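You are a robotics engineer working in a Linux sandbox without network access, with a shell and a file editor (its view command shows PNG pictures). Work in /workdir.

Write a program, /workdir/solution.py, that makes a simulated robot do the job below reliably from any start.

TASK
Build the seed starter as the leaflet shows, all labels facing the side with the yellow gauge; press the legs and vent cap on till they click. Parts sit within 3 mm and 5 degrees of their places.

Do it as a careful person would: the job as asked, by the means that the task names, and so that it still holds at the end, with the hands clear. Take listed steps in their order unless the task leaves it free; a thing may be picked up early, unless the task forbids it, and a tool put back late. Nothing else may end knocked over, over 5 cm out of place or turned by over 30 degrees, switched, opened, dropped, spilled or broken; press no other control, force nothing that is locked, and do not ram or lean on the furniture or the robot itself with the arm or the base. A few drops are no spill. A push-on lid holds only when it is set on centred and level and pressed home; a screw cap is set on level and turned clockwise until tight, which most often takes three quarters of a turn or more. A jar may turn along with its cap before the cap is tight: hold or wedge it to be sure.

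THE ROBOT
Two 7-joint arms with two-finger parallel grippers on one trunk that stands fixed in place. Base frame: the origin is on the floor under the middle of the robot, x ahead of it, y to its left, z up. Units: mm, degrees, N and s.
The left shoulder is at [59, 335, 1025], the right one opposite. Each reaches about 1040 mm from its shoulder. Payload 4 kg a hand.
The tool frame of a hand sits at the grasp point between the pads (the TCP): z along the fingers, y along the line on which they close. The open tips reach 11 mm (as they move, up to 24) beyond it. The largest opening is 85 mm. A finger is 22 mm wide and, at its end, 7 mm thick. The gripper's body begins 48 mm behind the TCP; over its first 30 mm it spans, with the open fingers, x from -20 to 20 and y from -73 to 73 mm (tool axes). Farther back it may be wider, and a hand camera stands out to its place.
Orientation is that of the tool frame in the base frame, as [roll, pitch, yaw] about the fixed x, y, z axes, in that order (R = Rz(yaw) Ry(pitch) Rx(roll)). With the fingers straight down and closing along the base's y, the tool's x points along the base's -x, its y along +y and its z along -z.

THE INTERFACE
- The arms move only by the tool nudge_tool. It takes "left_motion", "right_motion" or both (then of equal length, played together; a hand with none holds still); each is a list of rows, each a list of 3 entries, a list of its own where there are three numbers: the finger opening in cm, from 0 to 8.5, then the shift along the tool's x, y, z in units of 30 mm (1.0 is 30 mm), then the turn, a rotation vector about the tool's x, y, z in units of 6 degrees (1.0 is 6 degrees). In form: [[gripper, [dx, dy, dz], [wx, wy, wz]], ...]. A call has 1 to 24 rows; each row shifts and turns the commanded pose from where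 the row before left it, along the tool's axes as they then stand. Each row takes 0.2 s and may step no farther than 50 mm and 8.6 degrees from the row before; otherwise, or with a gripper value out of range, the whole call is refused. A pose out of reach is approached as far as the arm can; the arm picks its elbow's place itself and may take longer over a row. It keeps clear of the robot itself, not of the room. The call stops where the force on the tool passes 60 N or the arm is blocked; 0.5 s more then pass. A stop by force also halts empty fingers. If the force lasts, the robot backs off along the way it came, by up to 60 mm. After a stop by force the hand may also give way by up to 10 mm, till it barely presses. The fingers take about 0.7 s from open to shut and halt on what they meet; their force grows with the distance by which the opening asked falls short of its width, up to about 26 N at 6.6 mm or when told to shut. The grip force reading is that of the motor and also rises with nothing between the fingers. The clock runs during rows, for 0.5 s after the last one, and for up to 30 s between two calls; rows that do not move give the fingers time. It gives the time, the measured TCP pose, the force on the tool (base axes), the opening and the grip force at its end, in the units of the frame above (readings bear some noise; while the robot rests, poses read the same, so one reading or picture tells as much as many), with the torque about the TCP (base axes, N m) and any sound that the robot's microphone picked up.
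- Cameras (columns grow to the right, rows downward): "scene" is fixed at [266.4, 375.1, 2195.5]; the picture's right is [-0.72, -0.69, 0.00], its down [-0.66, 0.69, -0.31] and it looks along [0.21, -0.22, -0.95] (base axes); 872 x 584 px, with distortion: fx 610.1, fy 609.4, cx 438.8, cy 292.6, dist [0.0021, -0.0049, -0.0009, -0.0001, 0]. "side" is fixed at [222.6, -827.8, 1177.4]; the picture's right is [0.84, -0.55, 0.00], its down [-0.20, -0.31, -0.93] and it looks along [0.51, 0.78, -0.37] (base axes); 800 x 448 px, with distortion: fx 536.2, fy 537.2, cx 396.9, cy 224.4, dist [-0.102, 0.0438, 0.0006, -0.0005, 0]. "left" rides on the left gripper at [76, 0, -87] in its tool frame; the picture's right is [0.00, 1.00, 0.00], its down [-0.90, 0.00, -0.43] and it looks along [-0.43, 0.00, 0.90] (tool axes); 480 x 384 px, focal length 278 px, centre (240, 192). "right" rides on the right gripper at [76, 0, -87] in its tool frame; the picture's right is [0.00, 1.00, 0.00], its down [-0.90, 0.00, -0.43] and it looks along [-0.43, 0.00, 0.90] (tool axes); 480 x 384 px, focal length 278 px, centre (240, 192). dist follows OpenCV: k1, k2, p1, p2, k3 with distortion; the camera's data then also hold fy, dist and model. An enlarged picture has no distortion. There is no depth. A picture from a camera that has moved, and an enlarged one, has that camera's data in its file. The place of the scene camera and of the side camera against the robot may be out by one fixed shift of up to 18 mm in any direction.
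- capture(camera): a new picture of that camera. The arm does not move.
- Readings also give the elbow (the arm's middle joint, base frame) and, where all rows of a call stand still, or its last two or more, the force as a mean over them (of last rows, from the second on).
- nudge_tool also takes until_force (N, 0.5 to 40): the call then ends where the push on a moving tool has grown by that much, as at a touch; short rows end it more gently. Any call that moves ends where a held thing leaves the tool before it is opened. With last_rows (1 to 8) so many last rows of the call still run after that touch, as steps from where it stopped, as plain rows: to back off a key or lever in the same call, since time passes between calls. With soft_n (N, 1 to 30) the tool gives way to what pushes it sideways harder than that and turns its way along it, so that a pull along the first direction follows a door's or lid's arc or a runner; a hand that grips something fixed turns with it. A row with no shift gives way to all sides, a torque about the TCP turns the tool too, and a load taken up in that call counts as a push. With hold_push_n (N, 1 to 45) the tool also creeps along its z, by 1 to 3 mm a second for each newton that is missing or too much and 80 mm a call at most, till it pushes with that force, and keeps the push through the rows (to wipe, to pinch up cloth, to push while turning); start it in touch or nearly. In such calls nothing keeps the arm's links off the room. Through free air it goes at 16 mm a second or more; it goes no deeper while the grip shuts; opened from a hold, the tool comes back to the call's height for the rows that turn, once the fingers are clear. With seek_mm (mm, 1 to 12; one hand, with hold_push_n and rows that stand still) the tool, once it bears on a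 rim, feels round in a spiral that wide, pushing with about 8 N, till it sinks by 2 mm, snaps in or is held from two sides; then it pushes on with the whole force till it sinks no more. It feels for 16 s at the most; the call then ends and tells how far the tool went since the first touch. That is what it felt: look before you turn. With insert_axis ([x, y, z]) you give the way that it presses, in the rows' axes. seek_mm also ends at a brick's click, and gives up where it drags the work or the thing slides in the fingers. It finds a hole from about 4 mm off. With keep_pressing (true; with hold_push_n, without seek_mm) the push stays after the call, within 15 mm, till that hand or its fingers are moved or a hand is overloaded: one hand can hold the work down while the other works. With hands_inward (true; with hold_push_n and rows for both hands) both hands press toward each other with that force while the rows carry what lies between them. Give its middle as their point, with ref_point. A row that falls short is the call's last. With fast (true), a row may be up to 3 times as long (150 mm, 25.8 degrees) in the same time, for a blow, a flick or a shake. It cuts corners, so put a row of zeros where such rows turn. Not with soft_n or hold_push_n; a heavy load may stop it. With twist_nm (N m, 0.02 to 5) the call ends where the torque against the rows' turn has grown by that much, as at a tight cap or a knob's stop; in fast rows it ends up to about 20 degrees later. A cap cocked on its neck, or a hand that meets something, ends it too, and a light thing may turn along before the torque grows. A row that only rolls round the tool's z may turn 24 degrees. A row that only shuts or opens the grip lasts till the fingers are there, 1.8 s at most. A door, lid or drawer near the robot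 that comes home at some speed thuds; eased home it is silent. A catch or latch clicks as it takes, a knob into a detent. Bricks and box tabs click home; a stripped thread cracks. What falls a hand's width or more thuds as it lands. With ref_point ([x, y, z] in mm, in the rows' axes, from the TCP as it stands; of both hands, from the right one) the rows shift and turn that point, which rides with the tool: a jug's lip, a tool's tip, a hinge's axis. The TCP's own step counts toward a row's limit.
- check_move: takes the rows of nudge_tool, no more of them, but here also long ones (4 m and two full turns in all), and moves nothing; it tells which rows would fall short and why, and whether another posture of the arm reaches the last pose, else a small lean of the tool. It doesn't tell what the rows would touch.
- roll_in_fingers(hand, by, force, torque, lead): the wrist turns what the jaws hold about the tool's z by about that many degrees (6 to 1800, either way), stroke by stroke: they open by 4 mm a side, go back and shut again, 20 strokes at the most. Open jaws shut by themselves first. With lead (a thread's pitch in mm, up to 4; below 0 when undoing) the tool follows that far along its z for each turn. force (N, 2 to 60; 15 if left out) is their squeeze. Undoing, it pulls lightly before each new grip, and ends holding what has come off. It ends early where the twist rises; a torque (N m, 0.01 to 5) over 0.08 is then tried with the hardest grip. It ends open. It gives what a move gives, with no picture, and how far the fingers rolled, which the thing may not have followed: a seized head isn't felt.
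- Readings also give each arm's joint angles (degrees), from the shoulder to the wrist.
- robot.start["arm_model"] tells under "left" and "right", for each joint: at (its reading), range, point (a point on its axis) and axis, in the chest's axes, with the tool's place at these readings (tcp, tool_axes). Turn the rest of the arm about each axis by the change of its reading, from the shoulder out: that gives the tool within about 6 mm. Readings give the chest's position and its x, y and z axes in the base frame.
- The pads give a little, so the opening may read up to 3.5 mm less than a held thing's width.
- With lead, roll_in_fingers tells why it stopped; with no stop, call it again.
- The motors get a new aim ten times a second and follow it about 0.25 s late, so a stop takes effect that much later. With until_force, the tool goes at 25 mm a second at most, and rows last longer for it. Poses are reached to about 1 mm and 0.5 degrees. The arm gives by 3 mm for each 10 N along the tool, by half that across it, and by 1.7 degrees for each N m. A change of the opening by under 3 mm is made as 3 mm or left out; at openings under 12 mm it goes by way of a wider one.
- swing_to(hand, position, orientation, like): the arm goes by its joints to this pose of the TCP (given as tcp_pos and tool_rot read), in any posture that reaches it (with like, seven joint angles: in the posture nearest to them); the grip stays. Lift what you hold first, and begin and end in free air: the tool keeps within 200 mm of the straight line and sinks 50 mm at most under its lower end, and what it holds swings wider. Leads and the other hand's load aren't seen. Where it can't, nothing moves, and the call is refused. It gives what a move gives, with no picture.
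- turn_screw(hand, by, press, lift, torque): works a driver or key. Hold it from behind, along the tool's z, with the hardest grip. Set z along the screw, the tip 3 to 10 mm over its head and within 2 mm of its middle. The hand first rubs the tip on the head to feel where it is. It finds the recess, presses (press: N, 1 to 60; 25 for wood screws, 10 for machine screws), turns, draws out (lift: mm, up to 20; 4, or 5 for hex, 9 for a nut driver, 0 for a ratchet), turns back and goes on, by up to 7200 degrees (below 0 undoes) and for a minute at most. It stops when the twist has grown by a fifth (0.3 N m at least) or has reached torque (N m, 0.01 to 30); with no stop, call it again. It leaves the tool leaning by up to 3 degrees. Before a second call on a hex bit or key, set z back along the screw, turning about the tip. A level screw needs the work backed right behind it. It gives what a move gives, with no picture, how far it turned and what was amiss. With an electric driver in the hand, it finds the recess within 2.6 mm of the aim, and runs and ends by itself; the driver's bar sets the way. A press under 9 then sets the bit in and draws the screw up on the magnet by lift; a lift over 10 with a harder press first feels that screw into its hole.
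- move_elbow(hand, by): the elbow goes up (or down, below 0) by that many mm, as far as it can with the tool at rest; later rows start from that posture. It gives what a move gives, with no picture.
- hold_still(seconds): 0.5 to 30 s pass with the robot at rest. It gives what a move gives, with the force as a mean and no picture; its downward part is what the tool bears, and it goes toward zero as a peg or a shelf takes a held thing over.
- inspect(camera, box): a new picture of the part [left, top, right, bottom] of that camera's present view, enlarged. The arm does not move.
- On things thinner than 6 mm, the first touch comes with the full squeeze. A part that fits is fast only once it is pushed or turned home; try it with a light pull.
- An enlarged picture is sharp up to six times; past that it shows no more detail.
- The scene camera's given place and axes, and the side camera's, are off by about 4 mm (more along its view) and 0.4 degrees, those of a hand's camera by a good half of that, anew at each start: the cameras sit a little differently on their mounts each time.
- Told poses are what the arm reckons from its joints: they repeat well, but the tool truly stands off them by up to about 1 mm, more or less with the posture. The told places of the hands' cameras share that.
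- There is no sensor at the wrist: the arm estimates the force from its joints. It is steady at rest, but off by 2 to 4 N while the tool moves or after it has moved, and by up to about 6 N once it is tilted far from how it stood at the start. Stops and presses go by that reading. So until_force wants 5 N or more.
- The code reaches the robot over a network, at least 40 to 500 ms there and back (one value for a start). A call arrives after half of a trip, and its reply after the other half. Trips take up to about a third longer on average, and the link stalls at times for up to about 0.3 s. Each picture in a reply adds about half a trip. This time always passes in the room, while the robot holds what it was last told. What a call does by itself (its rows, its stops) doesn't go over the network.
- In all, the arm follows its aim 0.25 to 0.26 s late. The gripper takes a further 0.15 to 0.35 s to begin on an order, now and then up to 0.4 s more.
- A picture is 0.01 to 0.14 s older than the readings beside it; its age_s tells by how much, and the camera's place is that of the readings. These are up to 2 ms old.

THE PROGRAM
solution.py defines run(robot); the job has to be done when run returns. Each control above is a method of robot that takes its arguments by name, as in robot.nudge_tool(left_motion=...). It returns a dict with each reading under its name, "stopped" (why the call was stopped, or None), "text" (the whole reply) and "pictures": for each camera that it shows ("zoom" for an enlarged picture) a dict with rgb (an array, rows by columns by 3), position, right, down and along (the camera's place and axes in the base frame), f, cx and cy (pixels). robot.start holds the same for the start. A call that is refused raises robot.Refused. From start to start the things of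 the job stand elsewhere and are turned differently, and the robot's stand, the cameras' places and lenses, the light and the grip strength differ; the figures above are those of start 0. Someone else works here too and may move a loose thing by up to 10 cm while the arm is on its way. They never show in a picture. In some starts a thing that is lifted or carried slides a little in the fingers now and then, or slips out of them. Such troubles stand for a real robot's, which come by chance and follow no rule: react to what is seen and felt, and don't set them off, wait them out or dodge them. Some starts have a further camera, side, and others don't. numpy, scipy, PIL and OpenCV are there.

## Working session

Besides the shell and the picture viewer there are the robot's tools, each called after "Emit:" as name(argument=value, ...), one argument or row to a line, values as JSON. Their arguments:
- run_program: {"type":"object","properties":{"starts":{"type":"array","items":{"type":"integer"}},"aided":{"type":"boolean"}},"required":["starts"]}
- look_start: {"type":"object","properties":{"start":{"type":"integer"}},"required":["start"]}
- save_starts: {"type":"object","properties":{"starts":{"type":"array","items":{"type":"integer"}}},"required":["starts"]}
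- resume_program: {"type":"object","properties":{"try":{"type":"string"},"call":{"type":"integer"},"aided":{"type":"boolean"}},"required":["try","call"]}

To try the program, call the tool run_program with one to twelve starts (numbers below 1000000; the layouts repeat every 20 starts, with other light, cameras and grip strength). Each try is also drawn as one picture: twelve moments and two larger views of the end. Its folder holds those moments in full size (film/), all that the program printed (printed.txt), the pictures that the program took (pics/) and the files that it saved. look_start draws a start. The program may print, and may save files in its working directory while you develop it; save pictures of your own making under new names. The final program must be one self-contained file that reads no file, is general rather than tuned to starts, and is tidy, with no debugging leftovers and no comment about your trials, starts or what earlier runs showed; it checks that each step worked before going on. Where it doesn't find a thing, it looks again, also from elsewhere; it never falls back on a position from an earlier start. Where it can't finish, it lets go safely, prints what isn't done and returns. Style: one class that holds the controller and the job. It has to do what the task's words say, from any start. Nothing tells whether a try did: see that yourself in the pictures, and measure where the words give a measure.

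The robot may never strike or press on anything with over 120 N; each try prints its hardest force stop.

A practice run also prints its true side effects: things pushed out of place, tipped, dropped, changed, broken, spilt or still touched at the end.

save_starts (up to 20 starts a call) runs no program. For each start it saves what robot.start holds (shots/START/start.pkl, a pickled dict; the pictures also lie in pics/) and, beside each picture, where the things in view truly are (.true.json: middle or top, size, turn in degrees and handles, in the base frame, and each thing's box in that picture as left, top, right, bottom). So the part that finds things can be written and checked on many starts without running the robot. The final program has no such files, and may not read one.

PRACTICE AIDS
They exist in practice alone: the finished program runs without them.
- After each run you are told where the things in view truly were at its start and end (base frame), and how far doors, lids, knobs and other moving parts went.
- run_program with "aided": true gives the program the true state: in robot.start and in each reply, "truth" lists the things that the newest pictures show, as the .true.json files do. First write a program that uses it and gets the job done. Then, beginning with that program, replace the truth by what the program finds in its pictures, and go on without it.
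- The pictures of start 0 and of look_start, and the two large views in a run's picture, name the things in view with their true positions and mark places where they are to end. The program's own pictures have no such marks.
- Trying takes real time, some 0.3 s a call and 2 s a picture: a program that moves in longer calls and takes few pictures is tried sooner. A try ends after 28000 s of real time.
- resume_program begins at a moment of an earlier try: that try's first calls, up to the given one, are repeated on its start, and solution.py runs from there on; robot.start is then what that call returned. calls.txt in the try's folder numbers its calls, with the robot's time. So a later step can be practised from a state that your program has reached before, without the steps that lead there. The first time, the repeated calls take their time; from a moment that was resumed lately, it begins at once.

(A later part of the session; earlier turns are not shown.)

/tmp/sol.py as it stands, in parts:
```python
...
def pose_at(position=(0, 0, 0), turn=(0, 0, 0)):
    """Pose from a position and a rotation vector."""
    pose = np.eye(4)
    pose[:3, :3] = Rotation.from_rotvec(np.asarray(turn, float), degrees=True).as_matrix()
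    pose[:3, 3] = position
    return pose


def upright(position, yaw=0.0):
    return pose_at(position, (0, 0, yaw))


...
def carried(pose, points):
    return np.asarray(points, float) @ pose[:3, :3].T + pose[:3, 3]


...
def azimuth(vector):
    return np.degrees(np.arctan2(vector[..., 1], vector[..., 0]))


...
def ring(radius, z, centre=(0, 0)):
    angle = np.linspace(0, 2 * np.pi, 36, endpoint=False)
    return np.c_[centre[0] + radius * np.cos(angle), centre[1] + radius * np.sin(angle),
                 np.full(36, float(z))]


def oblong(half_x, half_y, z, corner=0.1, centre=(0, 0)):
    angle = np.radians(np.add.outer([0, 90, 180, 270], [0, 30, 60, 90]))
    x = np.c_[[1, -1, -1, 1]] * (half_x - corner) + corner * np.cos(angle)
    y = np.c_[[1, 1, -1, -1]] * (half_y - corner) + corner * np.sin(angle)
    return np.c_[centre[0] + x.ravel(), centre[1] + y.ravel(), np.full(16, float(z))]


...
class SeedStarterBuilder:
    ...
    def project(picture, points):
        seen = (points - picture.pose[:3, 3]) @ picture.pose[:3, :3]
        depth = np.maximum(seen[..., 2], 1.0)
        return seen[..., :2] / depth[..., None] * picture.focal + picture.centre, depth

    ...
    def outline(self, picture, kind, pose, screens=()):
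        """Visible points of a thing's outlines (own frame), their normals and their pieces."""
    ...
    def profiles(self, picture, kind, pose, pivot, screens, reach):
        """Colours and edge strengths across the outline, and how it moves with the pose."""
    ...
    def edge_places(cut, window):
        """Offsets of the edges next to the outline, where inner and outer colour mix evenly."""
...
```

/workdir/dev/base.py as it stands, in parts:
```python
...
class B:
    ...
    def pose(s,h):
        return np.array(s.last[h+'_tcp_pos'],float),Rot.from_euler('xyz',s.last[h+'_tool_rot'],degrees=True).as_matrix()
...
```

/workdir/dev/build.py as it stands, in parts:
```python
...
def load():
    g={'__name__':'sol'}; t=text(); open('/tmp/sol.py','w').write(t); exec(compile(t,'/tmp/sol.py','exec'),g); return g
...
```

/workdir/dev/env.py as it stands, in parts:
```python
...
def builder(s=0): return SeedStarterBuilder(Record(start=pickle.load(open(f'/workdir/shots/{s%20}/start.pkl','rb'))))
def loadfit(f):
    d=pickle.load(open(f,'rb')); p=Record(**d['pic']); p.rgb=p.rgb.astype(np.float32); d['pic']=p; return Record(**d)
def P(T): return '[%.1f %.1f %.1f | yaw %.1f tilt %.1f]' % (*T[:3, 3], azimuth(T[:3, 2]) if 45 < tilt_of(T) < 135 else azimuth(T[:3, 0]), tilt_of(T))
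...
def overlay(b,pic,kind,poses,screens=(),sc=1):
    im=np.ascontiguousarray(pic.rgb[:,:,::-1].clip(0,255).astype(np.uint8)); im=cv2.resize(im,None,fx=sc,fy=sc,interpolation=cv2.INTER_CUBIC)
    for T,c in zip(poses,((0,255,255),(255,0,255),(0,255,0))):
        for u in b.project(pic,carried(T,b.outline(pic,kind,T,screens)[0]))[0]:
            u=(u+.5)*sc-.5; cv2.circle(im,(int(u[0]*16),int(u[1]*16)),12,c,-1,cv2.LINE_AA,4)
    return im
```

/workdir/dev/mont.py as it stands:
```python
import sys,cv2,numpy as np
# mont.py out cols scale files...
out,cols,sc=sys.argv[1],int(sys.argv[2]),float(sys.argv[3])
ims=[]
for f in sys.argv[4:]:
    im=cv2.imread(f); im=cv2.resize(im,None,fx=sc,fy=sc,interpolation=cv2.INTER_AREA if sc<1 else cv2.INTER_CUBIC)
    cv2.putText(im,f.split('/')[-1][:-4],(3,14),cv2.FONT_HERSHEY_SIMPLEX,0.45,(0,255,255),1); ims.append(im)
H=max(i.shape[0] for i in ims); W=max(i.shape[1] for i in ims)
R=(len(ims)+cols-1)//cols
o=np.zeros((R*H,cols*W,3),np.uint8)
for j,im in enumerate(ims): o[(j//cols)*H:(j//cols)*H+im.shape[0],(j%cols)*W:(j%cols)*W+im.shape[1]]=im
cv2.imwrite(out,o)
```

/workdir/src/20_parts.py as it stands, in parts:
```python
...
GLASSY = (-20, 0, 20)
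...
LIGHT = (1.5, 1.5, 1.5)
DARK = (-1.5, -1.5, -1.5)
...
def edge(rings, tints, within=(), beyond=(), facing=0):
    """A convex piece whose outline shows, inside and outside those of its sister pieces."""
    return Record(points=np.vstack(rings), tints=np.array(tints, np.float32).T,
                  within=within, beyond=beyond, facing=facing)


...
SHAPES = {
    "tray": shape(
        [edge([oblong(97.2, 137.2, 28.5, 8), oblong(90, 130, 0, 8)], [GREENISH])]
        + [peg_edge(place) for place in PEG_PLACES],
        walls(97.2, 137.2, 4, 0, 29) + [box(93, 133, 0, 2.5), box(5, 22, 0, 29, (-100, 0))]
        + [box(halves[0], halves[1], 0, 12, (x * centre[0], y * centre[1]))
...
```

```bash
cd /workdir; grep -v "^    [a-z].*mid" runs/014_start6/log.txt | grep -v "miss before\|> check_load\|< pick\|> feel_down" | cut -c1-150 | head -150
```

```text
> install red label[650.2 130.5 772.0 | yaw 0.2 tilt 0.0] @331 t=659
  > pick red label[544.6 -141.3 744.9 | yaw 1.0 tilt 1.4] plan(left cost 0.6 lean 10 w 2.2 play 16 drop 0) ([650.2 130.5 772.0 | yaw 0.2 tilt 0.0]) @3
    f001 rack 0.83 [543.9 -197.9 740.3 | yaw 0.5 tilt 0.0] d [-1.1  0.1  0.3] [-0.   0.   0.1]
    f002 red label 1.00 [543.9 -140.9 746.3 | yaw -1.3 tilt 1.4] d [1.5 0.2 0. ] [-0.3  1.4 -1.8]
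    < feel_down 0.21
      held w 2.0 F [-0.4 -1.1  1.1]
  > lower_load plan(left cost 0.4 lean 0 w 2.2 play 16 drop 0) (pot[650.2 130.5 744.0 | yaw 0.2 tilt 0.0]) @340 t=672
      f003 red label 1.00 [649.9 169.6 870.8 | yaw -0.1 tilt 1.9] d [-1.3 -0.1 -0.4] [-0.1  1.8 -0.2]
    f004 pot 0.80 [651.9 130.6 743.2 | yaw 0.4 tilt 0.1] d [ 1.8  0.1 -0.8] [-0.1  0.   0.2]
    < feel_down 4.47
  < lower_load -0.53
  > check_seat left red label[651.7 130.9 771.5 | yaw 0.2 tilt 0.2] [650.2 130.5 772.0 | yaw 0.2 tilt 0.0] @347 t=683
    f005 red label 1.00 [651.4 130.0 770.7 | yaw 0.7 tilt 0.8] d [ 1.3 -1.1 -1.4] [0.8 0.1 0.5]
  < check_seat True
> install yellow label[650.3 70.5 772.0 | yaw 0.2 tilt 0.0] @349 t=685
  > pick yellow label[543.0 -103.0 746.2 | yaw 0.5 tilt 0.0] plan(left cost 0.0 lean 0 w 2.2 play 16 drop 0) ([650.3 70.5 772.0 | yaw 0.2 tilt 0.0]) @
    f006 rack 0.87 [543.4 -198.5 740.4 | yaw 0.5 tilt 0.0] d [-0.5 -0.5  0.2] [-0.  0.  0.]
    f007 yellow label 0.96 [542.5 -103.4 746.4 | yaw 0.1 tilt 2.0] d [ 1.4  0.1 -0. ] [-0.   2.  -0.4]
    < feel_down 0.21
      held w 2.0 F [-0.1  0.3 -0.6]
  > lower_load plan(left cost 0.0 lean 0 w 2.2 play 16 drop 0) (pot[650.3 70.5 744.0 | yaw 0.2 tilt 0.0]) @357 t=697
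      f008 yellow label 1.00 [649.9 109.1 873.7 | yaw -0.2 tilt 2.2] d [-0.8 -0.1  0.1] [-0.2  2.3 -0.2]
    f009 pot 0.86 [651.5 70.0 743.4 | yaw -0.2 tilt 0.0] d [ 1.2 -0.5 -0.6] [-0.  -0.  -0.4]
    < feel_down 5.58
  < lower_load 0.58
  > check_seat left yellow label[651.6 69.0 772.4 | yaw 0.3 tilt 0.4] [650.3 70.5 772.0 | yaw 0.2 tilt 0.0] @365 t=709
    f010 yellow label 1.00 [651.4 70.3 771.1 | yaw 1.1 tilt 0.4] d [ 1.1 -0.6 -1. ] [0.4 0.  0.9]
  < check_seat True
> install blue label[650.5 10.5 772.0 | yaw 0.2 tilt 0.0] @367 t=711
  > pick blue label[544.3 -293.5 746.5 | yaw 0.5 tilt 0.0] plan(right cost 0.1 lean 10 w 2.2 play 16 drop 0) ([650.5 10.5 772.0 | yaw 0.2 tilt 0.0]) @
    f011 rack 0.64 [543.3 -197.5 740.5 | yaw 0.7 tilt 0.0] d [-0.  1.  0.] [-0.   0.   0.2]
    f012 blue label 0.99 [544.3 -292.1 746.5 | yaw 1.2 tilt 2.4] d [ 1.4  0.6 -0. ] [-0.3  2.4  0.5]
    < feel_down -0.21
      held w 2.0 F [2.7 0.3 0. ]
  > lower_load plan(right cost 0.1 lean 10 w 2.2 play 16 drop 0) (pot[650.5 10.5 744.0 | yaw 0.2 tilt 0.0]) @379 t=734
      f013 blue label 0.98 [651.3 -25.8 874.9 | yaw -0.0 tilt 0.6] d [-0.1 -0.1  0.1] [ 0.2  0.7 -0.2]
    f014 pot 0.95 [651.6 9.5 743.4 | yaw 0.1 tilt 0.0] d [ 1.1 -1.1 -0.7] [ 0.   0.  -0.1]
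    < feel_down 5.42
  < lower_load 0.42
  > check_seat right blue label[651.7 10.2 772.5 | yaw 0.5 tilt 0.4] [650.5 10.5 772.0 | yaw 0.2 tilt 0.0] @387 t=747
    f015 blue label 0.98 [651.5 11.7 771.7 | yaw 1.1 tilt 1.2] d [ 1.2  1.9 -0.3] [-1.1  0.4  1. ]
  < check_seat True
> install red label[578.2 130.3 772.0 | yaw 0.2 tilt 0.0] @389 t=749
  > pick red label[543.6 -216.5 746.5 | yaw 0.7 tilt 0.0] plan(right cost 0.6 lean 10 w 2.2 play 16 drop 0) ([578.2 130.3 772.0 | yaw 0.2 tilt 0.0]) @
    f016 rack 0.75 [543.4 -196.1 740.7 | yaw 0.8 tilt 0.1] d [0.1 1.4 0.2] [-0.1 -0.   0.1]
    f017 red label 0.96 [544.2 -215.5 746.7 | yaw 1.3 tilt 1.7] d [ 1.6 -0.5  0. ] [0.1 1.7 0.4]
    < feel_down 0.58
      held w 2.0 F [ 2.8 -1.2  0.5]
  > lower_load plan(right cost 0.6 lean 10 w 2.2 play 16 drop 0) (pot[578.2 130.3 744.0 | yaw 0.2 tilt 0.0]) @398 t=761
      f018 red label 1.00 [577.8 93.3 874.1 | yaw -0.3 tilt 2.4] d [-0.3 -0.3  0.4] [ 0.   2.4 -0.5]
    f019 pot 0.90 [579.1 128.8 743.3 | yaw 0.3 tilt 0.1] d [ 1.  -1.6 -0.7] [0.1 0.  0.2]
    < feel_down 6.35
  < lower_load 1.35
  > check_seat right red label[579.5 129.6 773.3 | yaw 0.2 tilt 0.5] [578.2 130.3 772.0 | yaw 0.2 tilt 0.0] @405 t=773
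    f020 red label 1.00 [578.9 130.3 772.7 | yaw 0.8 tilt 1.3] d [ 0.7 -1.   0.7] [ 1.3 -0.   0.7]
  < check_seat True
> install yellow label[578.3 70.3 772.0 | yaw 0.2 tilt 0.0] @407 t=775
  > pick yellow label[544.2 -253.1 746.8 | yaw 0.8 tilt 0.1] plan(right cost 0.0 lean 0 w 2.2 play 16 drop 0) ([578.3 70.3 772.0 | yaw 0.2 tilt 0.0]) 
    f021 rack 0.79 [543.6 -196.3 740.8 | yaw 0.9 tilt 0.0] d [ 0.2 -0.1  0.1] [0.1 0.  0.1]
    f022 yellow label 0.96 [544.4 -253.5 746.8 | yaw 1.0 tilt 2.3] d [ 1.5 -0.3  0. ] [0.  2.3 0.1]
    < feel_down -0.10
      held w 2.0 F [ 2.2 -2.1 -0.3]
    STOP stopped in row 6 (right hand): the held thing left the tool; the commanded pose is now the measured one
    FAIL lifting the yellow label
  > recover @416 t=788
  > read_rack @418 t=791
    f023 rack 0.65 [545.0 -199.0 740.2 | yaw 0.8 tilt 0.1] d [ 1.4 -2.7 -0.5] [-0.   0.  -0.1]
    f024 red label 0.07 [546.3 -293.8 746.3 | yaw 0.9 tilt 0.1] d [-0.   0.2 -0. ] [-0.   0.1  0. ]
    f025 yellow label 0.09 [546.3 -293.8 746.3 | yaw 0.8 tilt 0.1] d [-0.1  0.2 -0. ] [-0.   0.1  0. ]
    f026 blue label 0.02 [546.5 -294.2 746.3 | yaw 0.8 tilt 0.1] d [ 0.1 -0.3  0. ] [ 0. -0. -0.]
    f027 red label 0.04 [545.9 -256.0 746.3 | yaw 0.8 tilt 0.1] d [ 0.1 -0.  -0. ] [-0.   0.1  0. ]
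    f028 yellow label 0.94 [545.4 -255.5 746.3 | yaw -0.7 tilt 2.4] d [-2.   0.9  0. ] [-0.6 -2.4 -1.6]
    f029 blue label 0.47 [547.3 -260.4 746.3 | yaw 0.6 tilt 0.9] d [ 0.8 -4.5  0. ] [ 0.1 -0.9 -0.2]
    f030 red label 0.34 [545.4 -218.0 746.2 | yaw 0.9 tilt 0.5] d [ 0.4 -0.  -0. ] [-0.   0.5  0. ]
    f031 yellow label 0.36 [545.4 -218.3 746.2 | yaw 0.9 tilt 0.5] d [ 0.4 -0.3 -0. ] [-0.   0.4  0. ]
    f032 blue label 0.00 [545.3 -218.1 746.2 | yaw 0.8 tilt 0.1] d [ 0.  -0.2  0. ] [0. 0. 0.]
    f033 red label 0.00 [544.8 -179.9 746.2 | yaw 0.8 tilt 0.7] d [ 0.5  0.1 -0. ] [-0.   0.7  0. ]
    f034 yellow label 0.00 [544.7 -180.0 746.2 | yaw 0.8 tilt 0.1] d [ 0.  0. -0.] [0. 0. 0.]
    f035 blue label 0.98 [545.0 -179.6 746.2 | yaw 0.8 tilt 1.0] d [-0.4  0.  -0. ] [ 0.4 -1.   0. ]
    f036 red label 0.36 [544.1 -142.3 746.2 | yaw 0.8 tilt 0.6] d [ 0.3 -0.3 -0. ] [ 0.   0.6 -0.1]
    f037 yellow label 0.33 [544.2 -142.0 746.2 | yaw 0.8 tilt 0.5] d [ 0.4 -0.  -0. ] [ 0.   0.5 -0. ]
    f038 blue label 0.02 [544.1 -142.1 746.2 | yaw 0.8 tilt 0.1] d [-0.  -0.1 -0. ] [-0.  0. -0.]
    f039 red label 0.16 [543.7 -105.3 746.1 | yaw 1.0 tilt 0.2] d [ 0.1 -1.5 -0. ] [0.3 0.  0.2]
    f040 yellow label 0.14 [543.5 -105.9 746.1 | yaw 1.1 tilt 0.7] d [-0.6 -2.2 -0. ] [ 0.3 -0.6  0.2]
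    f041 blue label 0.12 [543.5 -103.2 746.2 | yaw 0.9 tilt 0.2] d [-0.2  0.9  0. ] [-0.1 -0.2  0.1]
  > pick yellow label[545.8 -256.0 746.3 | yaw 0.8 tilt 0.1] plan(right cost 0.0 lean 0 w 2.2 play 16 drop 0) ([578.3 70.3 772.0 | yaw 0.2 tilt 0.0]) 
    f042 rack 0.80 [543.4 -196.5 740.1 | yaw 0.8 tilt 0.3] d [-1.6  2.4 -0.2] [ 0.4 -0.   0. ]
    f043 yellow label 0.95 [545.1 -254.0 745.9 | yaw 0.7 tilt 4.0] d [-1.9 -0.7  0. ] [ 0.3 -4.  -0.2]
    < feel_down -1.13
      held w 2.0 F [ 2.3 -2.3 -0.3]
  > lower_load plan(right cost 0.0 lean 0 w 2.2 play 16 drop 0) (pot[578.3 70.3 744.0 | yaw 0.2 tilt 0.0]) @428 t=809
      f044 yellow label 1.00 [577.9 31.2 874.0 | yaw -0.4 tilt 4.2] d [-0.  -0.3  0.1] [ 0.2  4.1 -0.4]
    f045 pot 0.84 [579.9 68.0 743.7 | yaw -0.2 tilt 0.0] d [ 1.6 -2.3 -0.3] [ 0.   0.  -0.4]
    < feel_down 4.96
  < lower_load -0.04
  > check_seat right yellow label[580.1 67.4 772.0 | yaw -0.2 tilt 0.1] [578.3 70.3 772.0 | yaw 0.2 tilt 0.0] @435 t=821
    f046 yellow label 1.00 [580.1 71.1 772.0 | yaw 0.7 tilt 0.0] d [1.7 0.8 0. ] [0.  0.  0.5]
  < check_seat True
> install dome[614.3 70.4 789.0 | yaw 0.2 tilt 0.0] @437 t=823
  > pick dome[760.1 438.0 739.0 | yaw 30.9 tilt 0.4] plan(left cost 0.1 lean 10 w 30 play 16 drop 0) ([614.3 70.4 789.0 | yaw 0.2 tilt 0.0],[614.3 70.
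    f047 dome 0.73 [761.6 440.5 736.0 | yaw 30.8 tilt 0.2] d [ 1.4  2.8 -2.9] [-0.3 -0.  -0.1]
    < feel_down -0.80
      held w 28.8 F [ 0.  -0.3  3.4]
  > lower_load plan(left cost 0.1 lean 10 w 30 play 16 drop 0) (deck[614.3 70.4 784.0 | yaw 0.2 tilt 0.0]) @449 t=846
      f048 dome 0.75 [580.8 79.4 873.8 | yaw 0.5 tilt 0.2] d [-0.2  0.1 -0.4] [0.2 0.1 0.2]
    f049 deck 0.23 [615.5 69.6 783.9 | yaw 0.3 tilt 0.1] d [ 1.1 -0.8 -0.1] [-0.   0.1  0.2]
    < feel_down 1.78
  < lower_load -3.22
  > check_seat left dome[615.9 69.7 785.8 | yaw 0.1 tilt 0.1] [614.3 70.4 789.0 | yaw 0.2 tilt 0.0] @459 t=864
    f050 dome 0.95 [614.7 69.5 786.0 | yaw 0.0 tilt 0.3] d [ 0.6 -0.9 -3. ] [ 0.   0.3 -0.1]
  < check_seat False
  > pick dome[614.7 69.5 786.0 | yaw 0.0 tilt 0.3] plan(left cost 0.0 lean 0 w 30 play 16 drop 0) ([614.3 70.4 789.0 | yaw 0.2 tilt 0.0],[614.3 70.4 7
    f051 rack 0.70 [547.1 -191.9 739.7 | yaw 0.6 tilt 0.4] d [ 3.7  4.6 -0.3] [ 0.   0.  -0.3]
    f052 dome 0.95 [614.6 69.2 785.6 | yaw 0.1 tilt 0.1] d [-0.3 -0.3 -0.4] [-0.1 -0.2  0.1]
    < feel_down 0.35
      held w 30.0 F [-0.5 -0.1  2.3]
  > lower_load plan(left cost 0.0 lean 0 w 30 play 16 drop 0) (deck[614.3 70.4 784.0 | yaw 0.2 tilt 0.0]) @469 t=875
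      f053 dome 0.63 [627.6 70.3 874.6 | yaw 0.3 tilt 7.9] d [ 0.6 -0.2  0.4] [-0.5 -7.9  0.2]
    f054 deck 0.19 [615.2 70.0 784.0 | yaw 0.3 tilt 0.0] d [ 0.9 -0.4  0. ] [-0.   0.   0.1]
    < feel_down 25.00
      f055 dome 0.74 [603.5 70.9 874.1 | yaw 0.2 tilt 6.4] d [-0.4  0.4  0.1] [0.3 6.1 0.3]
    f056 deck 0.23 [615.3 69.7 784.1 | yaw 0.5 tilt 0.1] d [ 1.  -0.7  0. ] [0.  0.1 0.3]
    < feel_down 2.43
  < lower_load -2.57
  > check_seat left dome[616.2 69.5 786.5 | yaw 0.2 tilt 0.6] [614.3 70.4 789.0 | yaw 0.2 tilt 0.0] @484 t=897
    f057 dome 0.95 [615.0 68.8 785.5 | yaw 0.2 tilt 0.2] d [ 0.5 -1.5 -3.5] [-0.1 -0.2  0.1]
  < check_seat False
  > pick dome[615.0 68.8 785.5 | yaw 0.2 tilt 0.2] plan(left cost 0.0 lean 0 w 30 play 16 drop 0) ([614.3 70.4 789.0 | yaw 0.2 tilt 0.0],[614.3 70.4 7
    f058 dome 0.91 [614.7 68.7 786.3 | yaw 0.3 tilt 0.3] d [-0.4 -0.1  0.8] [-0.  -0.1  0. ]
    < feel_down -0.66
      held w 30.0 F [ 0.9 -0.6  2. ]
  > lower_load plan(left cost 0.0 lean 0 w 30 play 16 drop 0) (deck[614.3 70.4 784.0 | yaw 0.2 tilt 0.0]) @494 t=908
      f059 dome 0.67 [627.9 70.0 873.9 | yaw 0.0 tilt 7.8] d [ 0.6 -0.1 -0.5] [ 0.  -7.6 -0.3]
    f060 deck 0.19 [615.6 69.4 784.1 | yaw 0.5 tilt 0.0] d [ 1.3 -1.   0. ] [-0.   0.   0.3]
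    < feel_down 23.55
      f061 dome 0.69 [603.8 70.6 876.4 | yaw 0.5 tilt 6.1] d [-0.4 -0.1  0.4] [-0.   6.1  0.2]
    f062 deck 0.23 [615.6 69.0 784.0 | yaw 0.2 tilt 0.1] d [ 1.3 -1.5 -0.1] [-0.   0.1  0.1]
    < feel_down 2.03
  < lower_load -2.97
  > check_seat left dome[616.8 70.0 786.4 | yaw 0.2 tilt 0.3] [614.3 70.4 789.0 | yaw 0.2 tilt 0.0] @511 t=932
    f063 dome 0.92 [615.5 68.7 785.6 | yaw 0.3 tilt 0.3] d [ 0.9 -1.6 -3.4] [-0.2 -0.3  0.1]
  < check_seat False
  > pick dome[615.5 68.7 785.6 | yaw 0.3 tilt 0.3] plan(left cost 0.0 lean 0 w 30 play 16 drop 0) ([614.3 70.4 789.0 | yaw 0.2 tilt 0.0],[614.3 70.4 7
    f064 dome 0.92 [615.7 68.7 785.0 | yaw 0.6 tilt 0.3] d [ 0.2 -0.  -0.6] [0.1 0.  0.3]
    < feel_down 0.24
      held w 30.0 F [ 0.5 -0.8  2.3]
  > lower_load plan(left cost 0.0 lean 0 w 30 play 16 drop 0) (deck[614.3 70.4 784.0 | yaw 0.2 tilt 0.0]) @522 t=944
      f065 dome 0.64 [627.5 68.6 877.0 | yaw 0.5 tilt 8.2] d [ 0.3 -0.2  1.2] [-0.3 -8.4 -0. ]
    f066 deck 0.20 [615.9 68.6 784.0 | yaw 0.2 tilt 0.0] d [ 1.6 -1.8  0. ] [-0.   0.   0.1]
    < feel_down 7.04
```

```bash
cd /workdir/runs/014_start6; grep -v "^    [a-z].*mid" log.txt | grep -v "miss before\|> check_load\|< pick\|> feel_down" | cut -c1-150 | sed -n 151,215p; python ../../dev/mont.py /tmp/m.jpg 3 1.35 f047.jpg f048.jpg f049.jpg f050.jpg f053.jpg f055.jpg
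```

```text
  < lower_load 2.04
  > check_seat left dome[614.8 69.6 790.3 | yaw 0.0 tilt 0.5] [614.3 70.4 789.0 | yaw 0.2 tilt 0.0] @531 t=957
    f067 dome 0.95 [605.1 68.7 789.8 | yaw -0.5 tilt 3.4] d [-6.  -1.8  0.7] [-0.   3.4 -0.7]
  < check_seat False
  > pick dome[605.1 68.7 789.8 | yaw -0.5 tilt 3.4] plan(left cost 0.0 lean 0 w 30 play 16 drop 0) ([614.3 70.4 789.0 | yaw 0.2 tilt 0.0],[614.3 70.4 
    f068 dome 0.87 [604.4 68.6 788.3 | yaw -0.5 tilt 3.2] d [-0.8  0.  -1.5] [-0.  -0.1 -0. ]
    < feel_down 0.38
      held w 30.0 F [ 1.6 -0.4  1.1]
  > lower_load plan(left cost 0.0 lean 0 w 30 play 16 drop 0) (deck[614.3 70.4 784.0 | yaw 0.2 tilt 0.0]) @542 t=969
      f069 dome 0.62 [628.2 71.2 875.5 | yaw 0.4 tilt 7.2] d [1.2 0.1 1.3] [-0.4 -7.1  0.1]
    f070 deck 0.12 [615.0 69.3 784.1 | yaw 0.3 tilt 0.0] d [ 0.6 -1.1  0. ] [-0.   0.   0.2]
    < feel_down 22.93
      f071 dome 0.66 [604.3 70.5 874.6 | yaw 0.4 tilt 5.6] d [-0.5 -0.3  0.1] [0.2 5.3 0.3]
    f072 deck 0.23 [614.7 68.5 784.1 | yaw -0.1 tilt 0.1] d [ 0.3 -1.9  0.1] [-0.1  0.1 -0.3]
    < feel_down 5.98
  < lower_load 0.98
  > check_seat left dome[616.0 71.4 789.9 | yaw 0.3 tilt 0.3] [614.3 70.4 789.0 | yaw 0.2 tilt 0.0] @556 t=991
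    f073 dome 0.86 [613.1 72.6 789.2 | yaw -0.4 tilt 1.8] d [-1.8  0.5  0.1] [ 1.7 -0.6 -0.5]
  < check_seat True
> install cap[614.3 70.4 885.0 | yaw 0.2 tilt 0.0] @558 t=992
  > pick cap[447.8 -63.1 739.1 | yaw -0.2 tilt 0.0] plan(left cost 0.0 lean 0 w 38 play 16 drop 0) <24> @558 t=992
    f074 cap 0.89 [446.8 -62.5 738.6 | yaw -0.3 tilt 0.0] d [-1.   0.7 -0.5] [ 0.  -0.  -0.2]
    < feel_down 1.07
      held w 37.5 F [-0.3 -0.1  0.3]
  > lower_load plan(left cost 0.0 lean 0 w 38 play 16 drop 0) (dome[614.3 70.4 789.0 | yaw 0.2 tilt 0.0]) @567 t=1010
      f075 cap 0.94 [614.5 104.6 919.9 | yaw 45.4 tilt 0.3] d [ 0.6 -0.2 -0.6] [-0.1 -0.   0. ]
    f076 dome 0.96 [613.3 71.3 789.4 | yaw 0.3 tilt 0.4] d [-0.8  0.5  0.4] [0.4 0.2 0.2]
    < feel_down 14.80
      f077 cap 0.91 [613.9 105.3 919.6 | yaw 45.2 tilt 0.2] d [-0.4 -0.  -0.1] [0.  0.1 0. ]
    f078 dome 0.82 [612.9 71.6 790.4 | yaw 0.6 tilt 0.2] d [-1.6  1.3  1.3] [-0.2 -0.1  0.5]
    < feel_down 14.68
      f079 cap 0.91 [613.8 105.6 919.2 | yaw 45.4 tilt 0.1] d [ 0.2 -0.1 -0.3] [-0.   0.   0.1]
    f080 dome 0.92 [612.9 72.1 790.5 | yaw 0.8 tilt 0.2] d [-1.6  1.8  1.4] [-0.2 -0.2  0.7]
    < feel_down 14.67
      f081 cap 0.89 [613.6 105.0 920.3 | yaw 45.3 tilt 0.0] d [ 0.1 -0.   0.3] [ 0. -0.  0.]
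    f082 dome 0.87 [612.9 72.4 790.2 | yaw 0.7 tilt 0.2] d [-1.5  2.1  1.1] [-0.2 -0.1  0.6]
    < feel_down 14.85
      f083 cap 0.91 [613.9 105.9 919.9 | yaw 45.2 tilt 0.4] d [ 0.1 -0.1 -0.3] [-0.  0.  0.]
    f084 dome 0.91 [611.5 73.0 790.6 | yaw 0.9 tilt 0.3] d [-3.   2.7  1.5] [-0.2 -0.2  0.7]
    < feel_down 14.14
      f085 cap 0.89 [615.1 105.4 920.9 | yaw 45.1 tilt 0.4] d [ 0.4 -0.   0.4] [ 0.   0.  -0.1]
    f086 dome 0.77 [613.5 73.4 789.6 | yaw 0.3 tilt 0.5] d [-0.5  3.1  0.6] [-0.1  0.4  0.1]
    < feel_down 14.42
  > recover @605 t=1053
  > survey @607 t=1056
  FAIL finding a cap that can be taken
  > recover @616 t=1061
  > survey @616 t=1061
  FAIL finding a cap that can be taken
  > recover @623 t=1061
  > survey @623 t=1061
  FAIL finding a cap that can be taken
  > recover @630 t=1061
  > survey @630 t=1061
  FAIL finding a cap that can be taken
  > recover @637 t=1061
  > survey @637 t=1061
Traceback (most recent call last):
  File "solution.py", line 1562, in run
    try: _run(robot)
         ~~~~^^^^^^^
  File "solution.py", line 1592, in _run
    _go(b)
    ~~~^^^
  File "solution.py", line 1584, in _go
```

View /tmp/m.jpg

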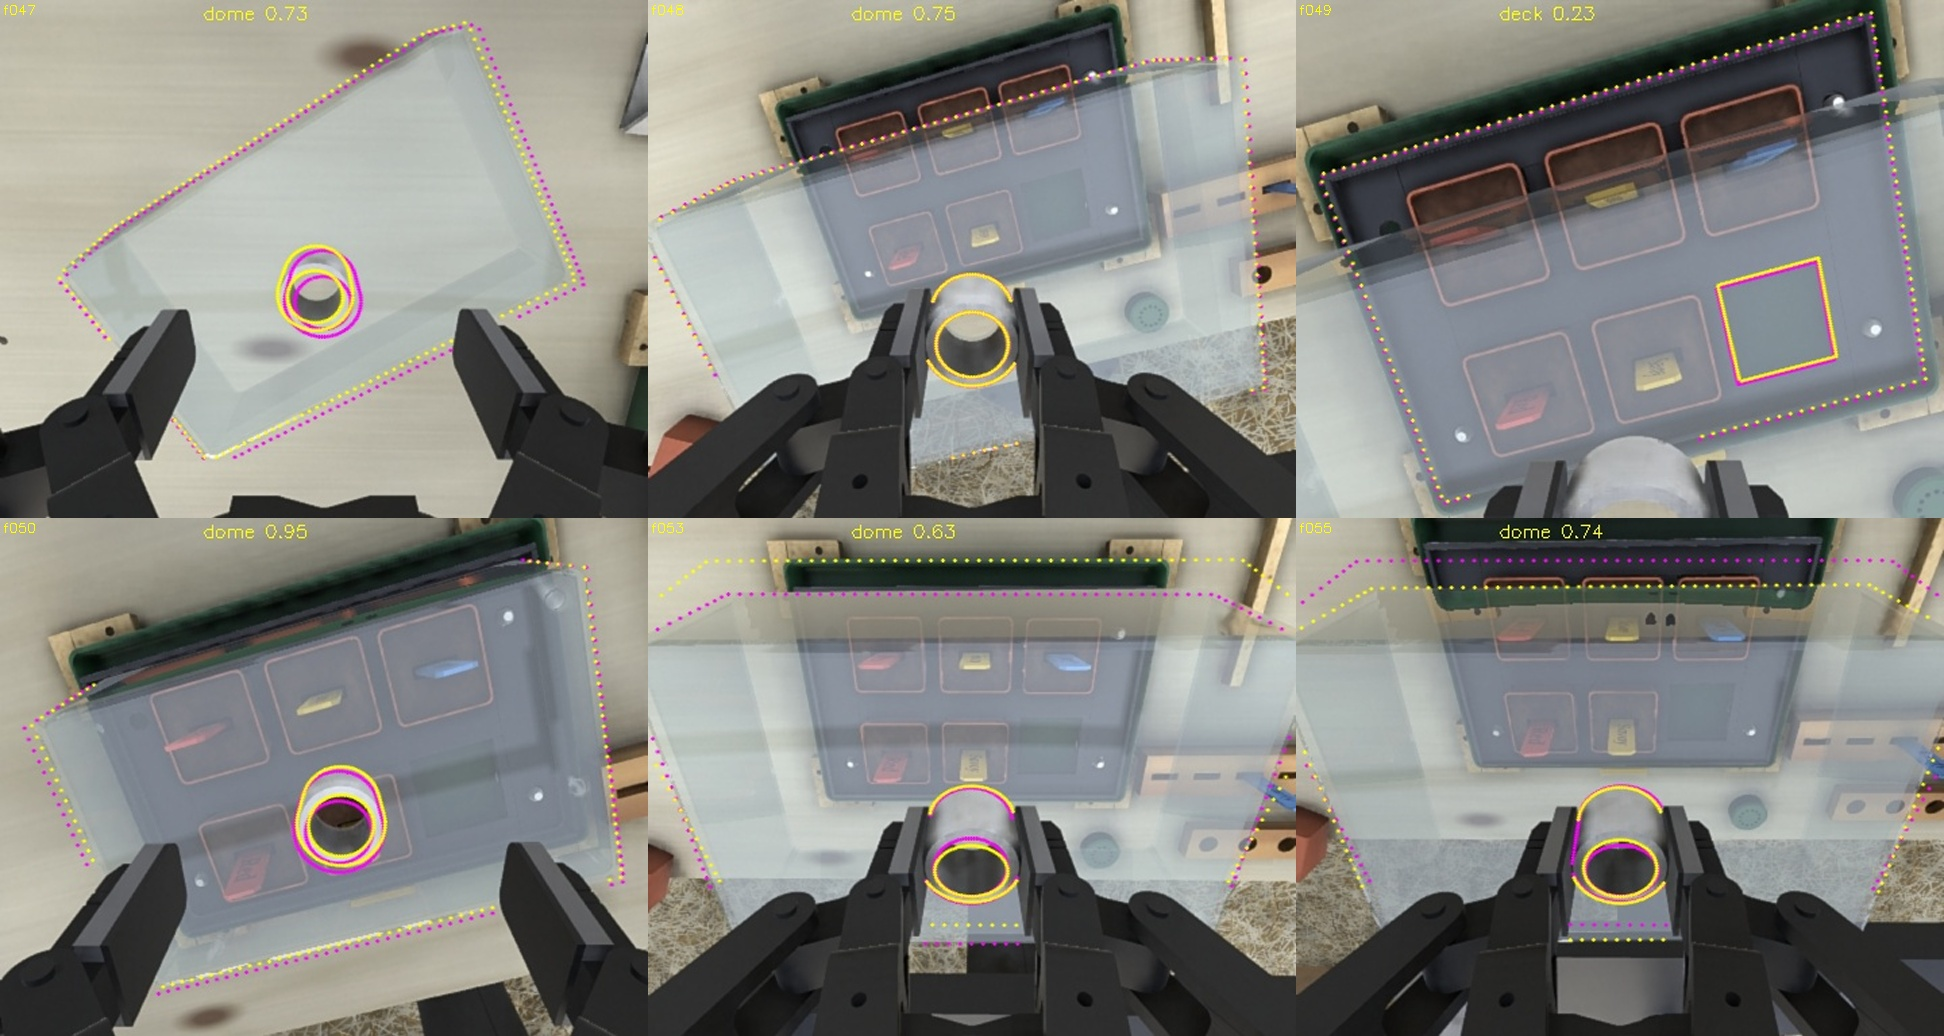

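```bash
cd /workdir; cat > dev/refine.py <<'E'
exec(open('/workdir/dev/env.py').read())
def refine(b,kind,make,p0,views,iters=4,sig=3.0):
    """views: list of (fitrecord, pose, spread). Joint least squares of shape parameters and poses."""
    p=np.array(p0,float); poses=[v[1].copy() for v in views]; chg=[np.zeros(6) for v in views]
    for it in range(iters):
        SHAPES[kind].edges=make(*p); obs=[]
        for (d,g,sp),T in zip(views,poses):
            pts,nrm,pcs=b.outline(d.pic,kind,T,d.screens)
            cut=b.profiles(d.pic,kind,T,T,d.screens,2.0)
            off,w=b.edge_places(cut,1.0*cut.scale+1.5)
            px=b.project(d.pic,carried(T,pts))[0]+nrm*off[:,None]
            k=w>0.3; obs.append((px[k],pcs[k],w[k]/(0.4+0.08*cut.scale)))
        def res(x):
            E=make(*x[:len(p)]); out=[(x[:len(p)]-p0)/sig]
            for i,((d,g,sp),(px,pcs,w)) in enumerate(zip(views,obs)):
                c=x[len(p)+6*i:len(p)+6*i+6]; T=g@pose_at(c[:3],c[3:]); out.append(c/np.array(sp))
                for n in np.unique(pcs):
                    q=b.project(d.pic,carried(T,E[n].points))[0]; h=q[cv2.convexHull(q.astype(np.float32),returnPoints=False)[:,0]]
                    run=np.roll(h,-1,0)-h; nn=np.c_[run[:,1],-run[:,0]]/(np.linalg.norm(run,axis=1)[:,None]+1e-9)
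                    out.append(0.5*w[pcs==n]*((px[pcs==n][:,None]-h)*nn).sum(-1).max(1))
            return np.concatenate(out)
        r=least_squares(res,np.r_[p,np.concatenate(chg)],loss='soft_l1',f_scale=0.5,diff_step=None,x_scale=1.0)
        p=r.x[:len(p)]; chg=list(r.x[len(p):].reshape(-1,6)); poses=[v[1]@pose_at(c[:3],c[3:]) for v,c in zip(views,chg)]
        print(p.round(2),round(r.cost,1))
    SHAPES[kind].edges=make(*p)
    for T in poses: print(P(T))
    return p,poses
E
cat > /tmp/t.py <<'E'
exec(open('/workdir/dev/refine.py').read())
b=builder(6)
def make(bx,by,tx,ty,h,r,H,rt,bore):
    return [edge([oblong(bx,by,0),oblong(tx,ty,h)],[GLASSY],beyond=[1]),
         edge([ring(r,h),ring(r,H-1.2),ring(rt,H)],[(20,-20,0),LIGHT]),edge([ring(bore,H)],[DARK],facing=1)]
V=[]
for n,z,sz in ((47,740,.3),(48,None,4),(50,790,1.5),(52,790,1.5),(57,790,1.5),(58,790,1.5),(63,790,1.5),(76,796,2),(80,796,2)):
    d=loadfit('runs/014_start6/f%03d.pkl'%n); V.append([d,d.pose.copy(),[3,3,sz,.5,.5,1],z])
# start from the fitted poses, with the priors on z at the true heights
import copy
views=[]
for d,T,sp,z in V:
    g=T.copy()
    if z:
        eye=d.pic.pose[:3,3]; top=carried(T,(0,0,85)); g[:3,3]+=(eye-top)/(eye-top)[2]*(z-T[2,3])
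    views.append((d,g,sp))
p,poses=refine(b,'dome',make,[74,114,59,100,85,14.6,109,13.5,10.7],views,5)
ims=[overlay(b,v[0].pic,'dome',[T],v[0].screens,2) for v,T in zip(views,poses)]
cv2.imwrite('/tmp/m.jpg',np.vstack([np.hstack(ims[:2]),np.hstack([ims[2],ims[7]])]))
E
python /tmp/t.py; grep -h -A12 '"humidity' shots/6/pics/000_scene.true.json | tr -d ' \n' | cut -c1-400
```

```text
[ 74.16 116.55  59.79 101.54  81.28  14.99 106.23  13.5   10.89] 275.2
[ 78.85 120.24  66.77 113.21  62.62  16.75  90.37  13.5   12.18] 322.6
[ 79.32 120.38  67.6  114.58  60.4   16.95  88.49  13.5   12.33] 276.3
[ 79.16 120.27  67.42 114.29  60.89  16.9   88.93  13.5   12.29] 270.7
[ 79.09 120.4   67.38 114.23  60.98  16.9   88.98  13.5   12.29] 272.0
[755.3 440.9 740.0 | yaw 30.7 tilt 0.3]
[574.3 81.0 882.5 | yaw 0.3 tilt 0.3]
[607.9 71.1 789.2 | yaw -0.2 tilt 0.7]
[606.0 69.1 792.1 | yaw 0.1 tilt 0.3]
[606.1 68.8 790.7 | yaw 0.2 tilt 0.2]
[606.0 68.8 793.1 | yaw 0.1 tilt 0.2]
[606.4 68.5 790.8 | yaw 0.3 tilt 0.3]
[613.2 77.6 794.3 | yaw 0.2 tilt 1.6]
[612.0 76.9 798.3 | yaw 2.0 tilt 0.5]
{"time_s":0.0,"things":[{"name":"potdeck","centre":[692.0,-242.0,760.0],"size":[241.0,159.0,13.0],"yaw":-90.0,"tilt":0,"foot_top_z":[754.0,767.0],"box":[241,171,350,283]},{"name":"sownpot","centre":[482.0,594.0,770.0],"size":[50.0,50.0,61.0],"yaw":158.0,"tilt":0,"foot_top_z":[740.0,801.0],"box":[572,458,607,488]},{"name":"sownpot","centre":[449.0,463.0,770.0],"size":[50.0,50.0,61.0],"yaw":79.0,"ti
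```

View /tmp/m.jpg

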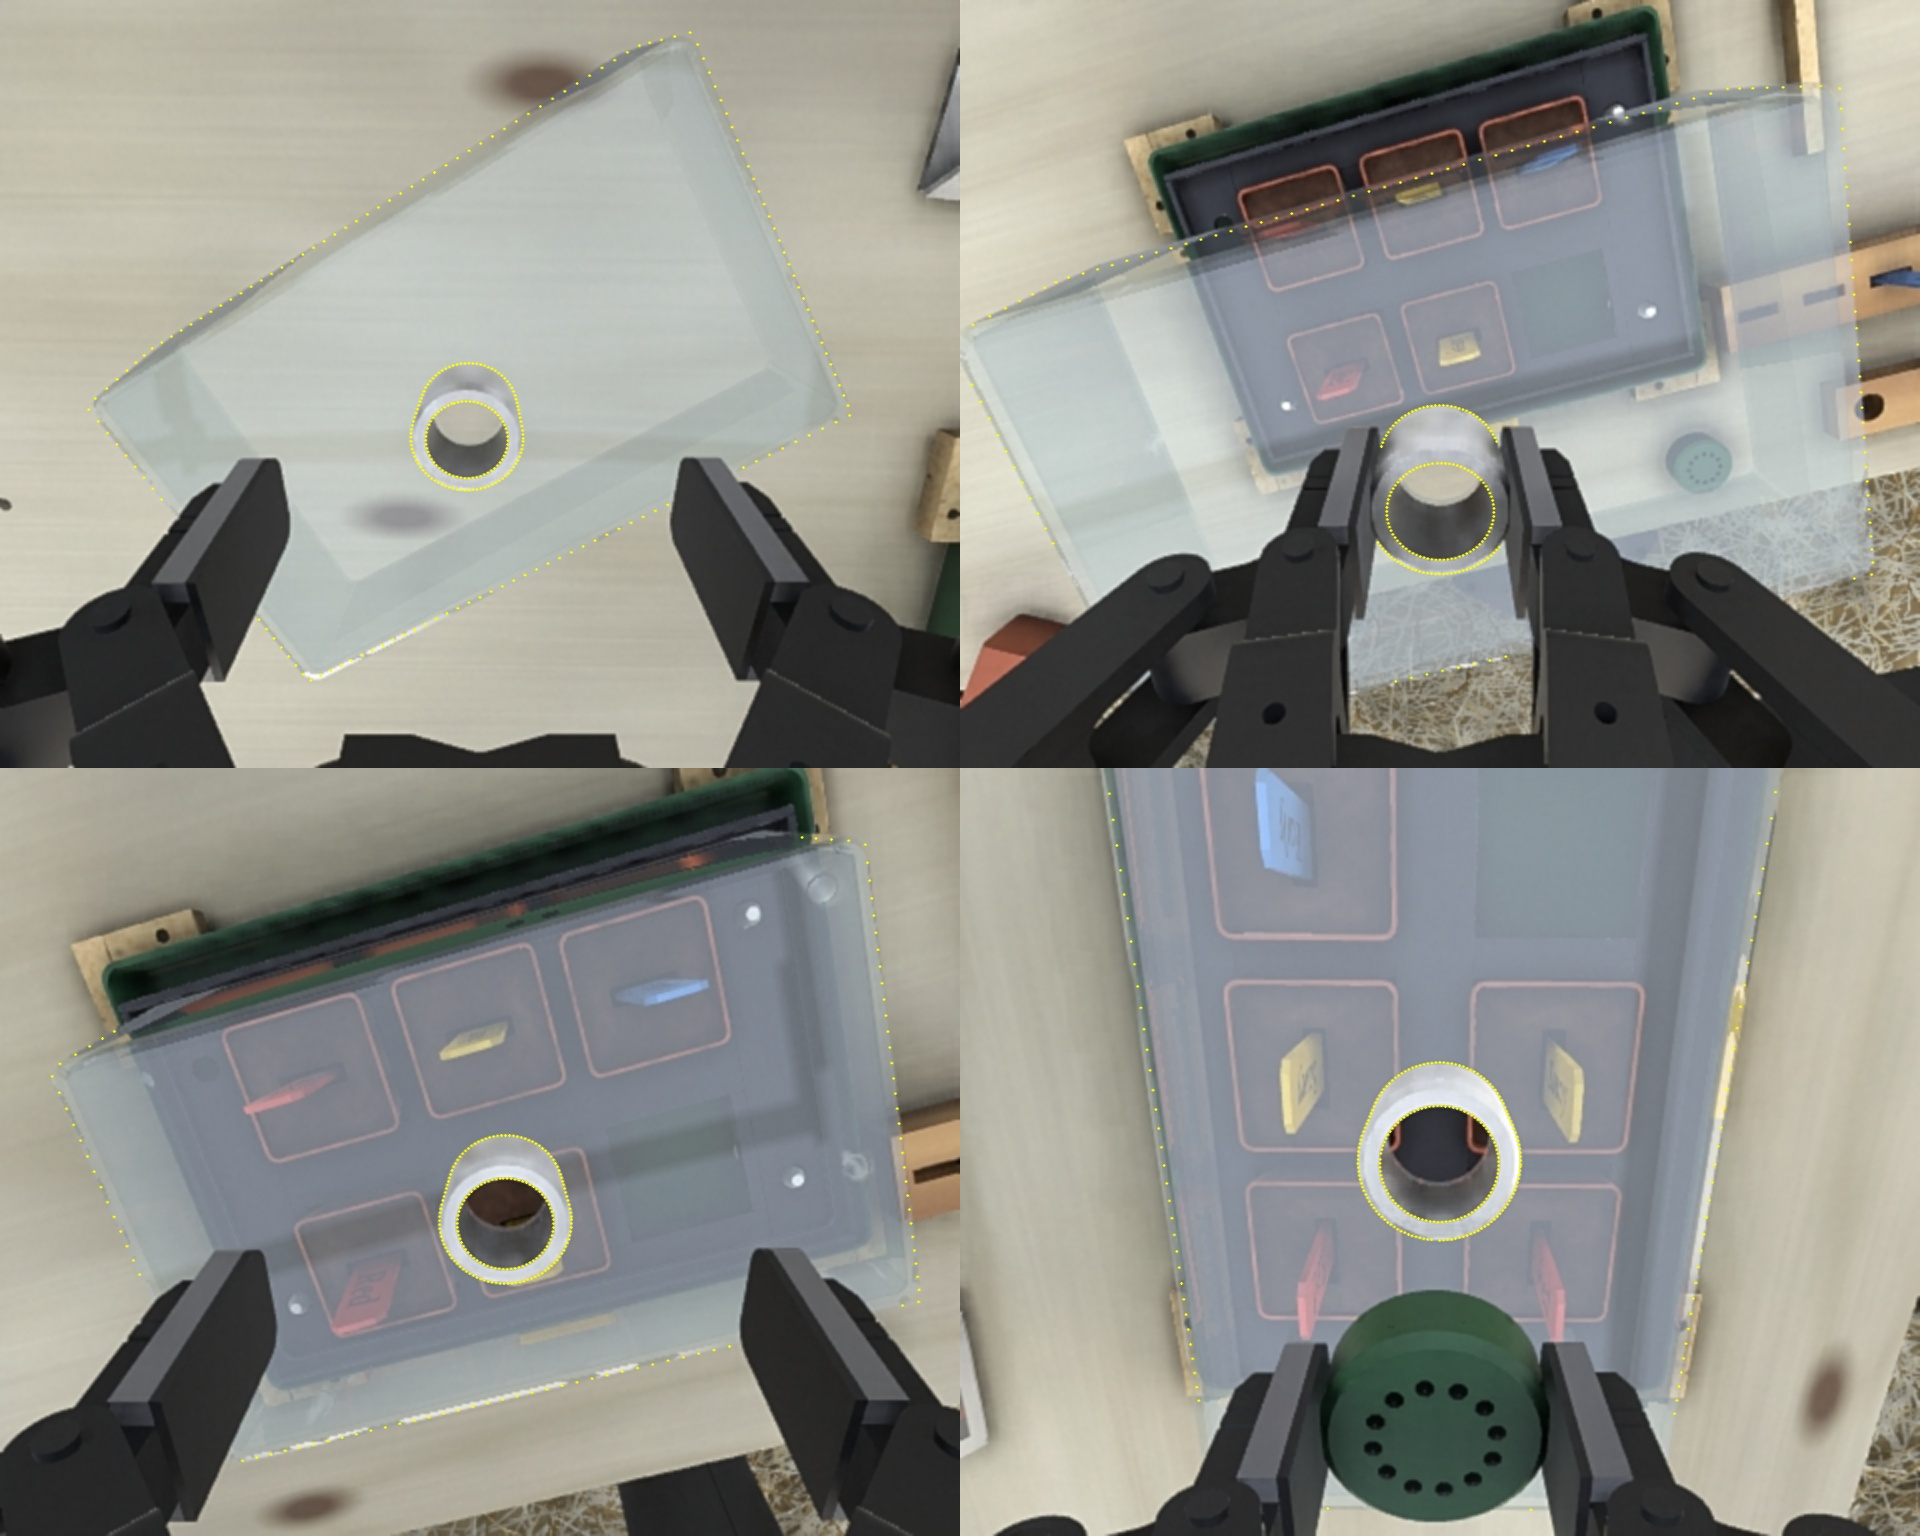

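```bash
cd /workdir; python - <<'E'
import json
for t in json.load(open('shots/6/pics/000_scene.true.json'))['things']:
    if 'dome' in t['name'] or 'label' in t['name'] or 'leg' in t['name']: print(t)
E
cat > /tmp/t.py <<'E'
exec(open('/workdir/dev/refine.py').read())
b=builder(6)
def make(tx,ty,h,H,rt,bore,bx,by,h2):
    return [edge([oblong(bx,by,0,3),oblong(tx,ty,h,3)],[GLASSY],beyond=[1]),
         edge([ring(15,h2),ring(15,H-1.2),ring(rt,H)],[(20,-20,0),LIGHT]),edge([ring(bore,H)],[DARK],facing=1)]
views=[]
for n,xyz,s in ((47,(761,440,740),.5),(48,None,4),(50,(615.5,70,790),1),(52,(615.5,70,790),1),(57,(615.5,70,790),1),(58,(615.5,70,790),1),(63,(615.5,69,790),1),(76,(613.5,72,795),1.5),(80,(613.5,72,795),1.5)):
    d=loadfit('runs/014_start6/f%03d.pkl'%n); g=upright(xyz,azimuth(d.pose[:3,0])) if xyz else d.pose
    views.append((d,g,[max(s,1),max(s,1),s,.5,.5,1]))
p0=[60,102,82,106,13.8,11,74.5,115,82]
p,poses=refine(b,'dome',make,p0,views,4,sig=np.array([3,3,3,3,1,1,1,1,3]))
E
python /tmp/t.py
```

```text
{'name': 'red pot label', 'centre': [546.0, -217.0, 786.0], 'size': [18.0, 2.0, 80.0], 'yaw': -90.0, 'tilt': 2, 'foot_top_z': [746.0, 826.0], 'box': [345, 186, 354, 204]}
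{'name': 'yellow pot label', 'centre': [546.0, -103.0, 786.0], 'size': [18.0, 2.0, 80.0], 'yaw': -90.0, 'tilt': 2, 'foot_top_z': [746.0, 826.0], 'box': [371, 223, 380, 239]}
{'name': 'blue pot label', 'centre': [546.0, -179.0, 786.0], 'size': [18.0, 2.0, 80.0], 'yaw': -90.0, 'tilt': 2, 'foot_top_z': [746.0, 826.0], 'box': [354, 198, 363, 216]}
{'name': 'red pot label', 'centre': [546.0, -141.0, 786.0], 'size': [18.0, 2.0, 80.0], 'yaw': -90.0, 'tilt': 2, 'foot_top_z': [746.0, 826.0], 'box': [363, 210, 371, 227]}
{'name': 'yellow pot label', 'centre': [546.0, -255.0, 786.0], 'size': [18.0, 2.0, 80.0], 'yaw': -90.0, 'tilt': 2, 'foot_top_z': [746.0, 826.0], 'box': [336, 175, 346, 192]}
{'name': 'blue pot label', 'centre': [547.0, -293.0, 786.0], 'size': [18.0, 2.0, 80.0], 'yaw': -90.0, 'tilt': 2, 'foot_top_z': [746.0, 826.0], 'box': [328, 163, 337, 182]}
{'name': 'humidity dome', 'centre': [762.0, 440.0, 794.0], 'size': [232.0, 150.0, 109.0], 'yaw': -59.0, 'tilt': 0, 'foot_top_z': [740.0, 849.0], 'box': [369, 433, 497, 550]}
{'name': 'deck leg', 'centre': [684.0, -442.0, 748.0], 'size': [16.0, 16.0, 50.0], 'yaw': 122.0, 'tilt': 90, 'foot_top_z': [740.0, 756.0], 'box': [248, 160, 268, 172]}
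{'name': 'deck leg', 'centre': [427.0, -152.0, 748.0], 'size': [16.0, 16.0, 50.0], 'yaw': -98.0, 'tilt': 90, 'foot_top_z': [740.0, 756.0], 'box': [401, 190, 414, 208]}
[ 59.89 101.92  80.31 105.74  13.8   10.91  71.07 122.91  80.81] 426.3
[ 59.81 101.76  80.62 106.08  13.8   10.89  71.21 123.48  81.22] 326.2
[ 59.9  101.84  80.49 106.09  13.8   10.88  71.14 123.07  81.2 ] 323.1
[ 60.05 101.91  80.42 106.17  13.8   10.88  71.18 123.23  81.33] 318.1
[761.9 440.6 740.3 | yaw 30.4 tilt 0.2]
[582.4 79.3 878.3 | yaw 0.4 tilt 0.4]
[614.2 69.5 790.3 | yaw -0.0 tilt 0.8]
[615.0 69.0 790.0 | yaw 0.0 tilt 0.4]
[615.3 68.9 790.1 | yaw 0.0 tilt 0.2]
[614.1 68.6 790.8 | yaw -0.0 tilt 0.7]
[615.1 68.7 790.0 | yaw -0.1 tilt 0.6]
[613.2 73.1 794.0 | yaw 0.3 tilt 1.7]
[612.1 72.1 797.5 | yaw 1.8 tilt 0.5]
```

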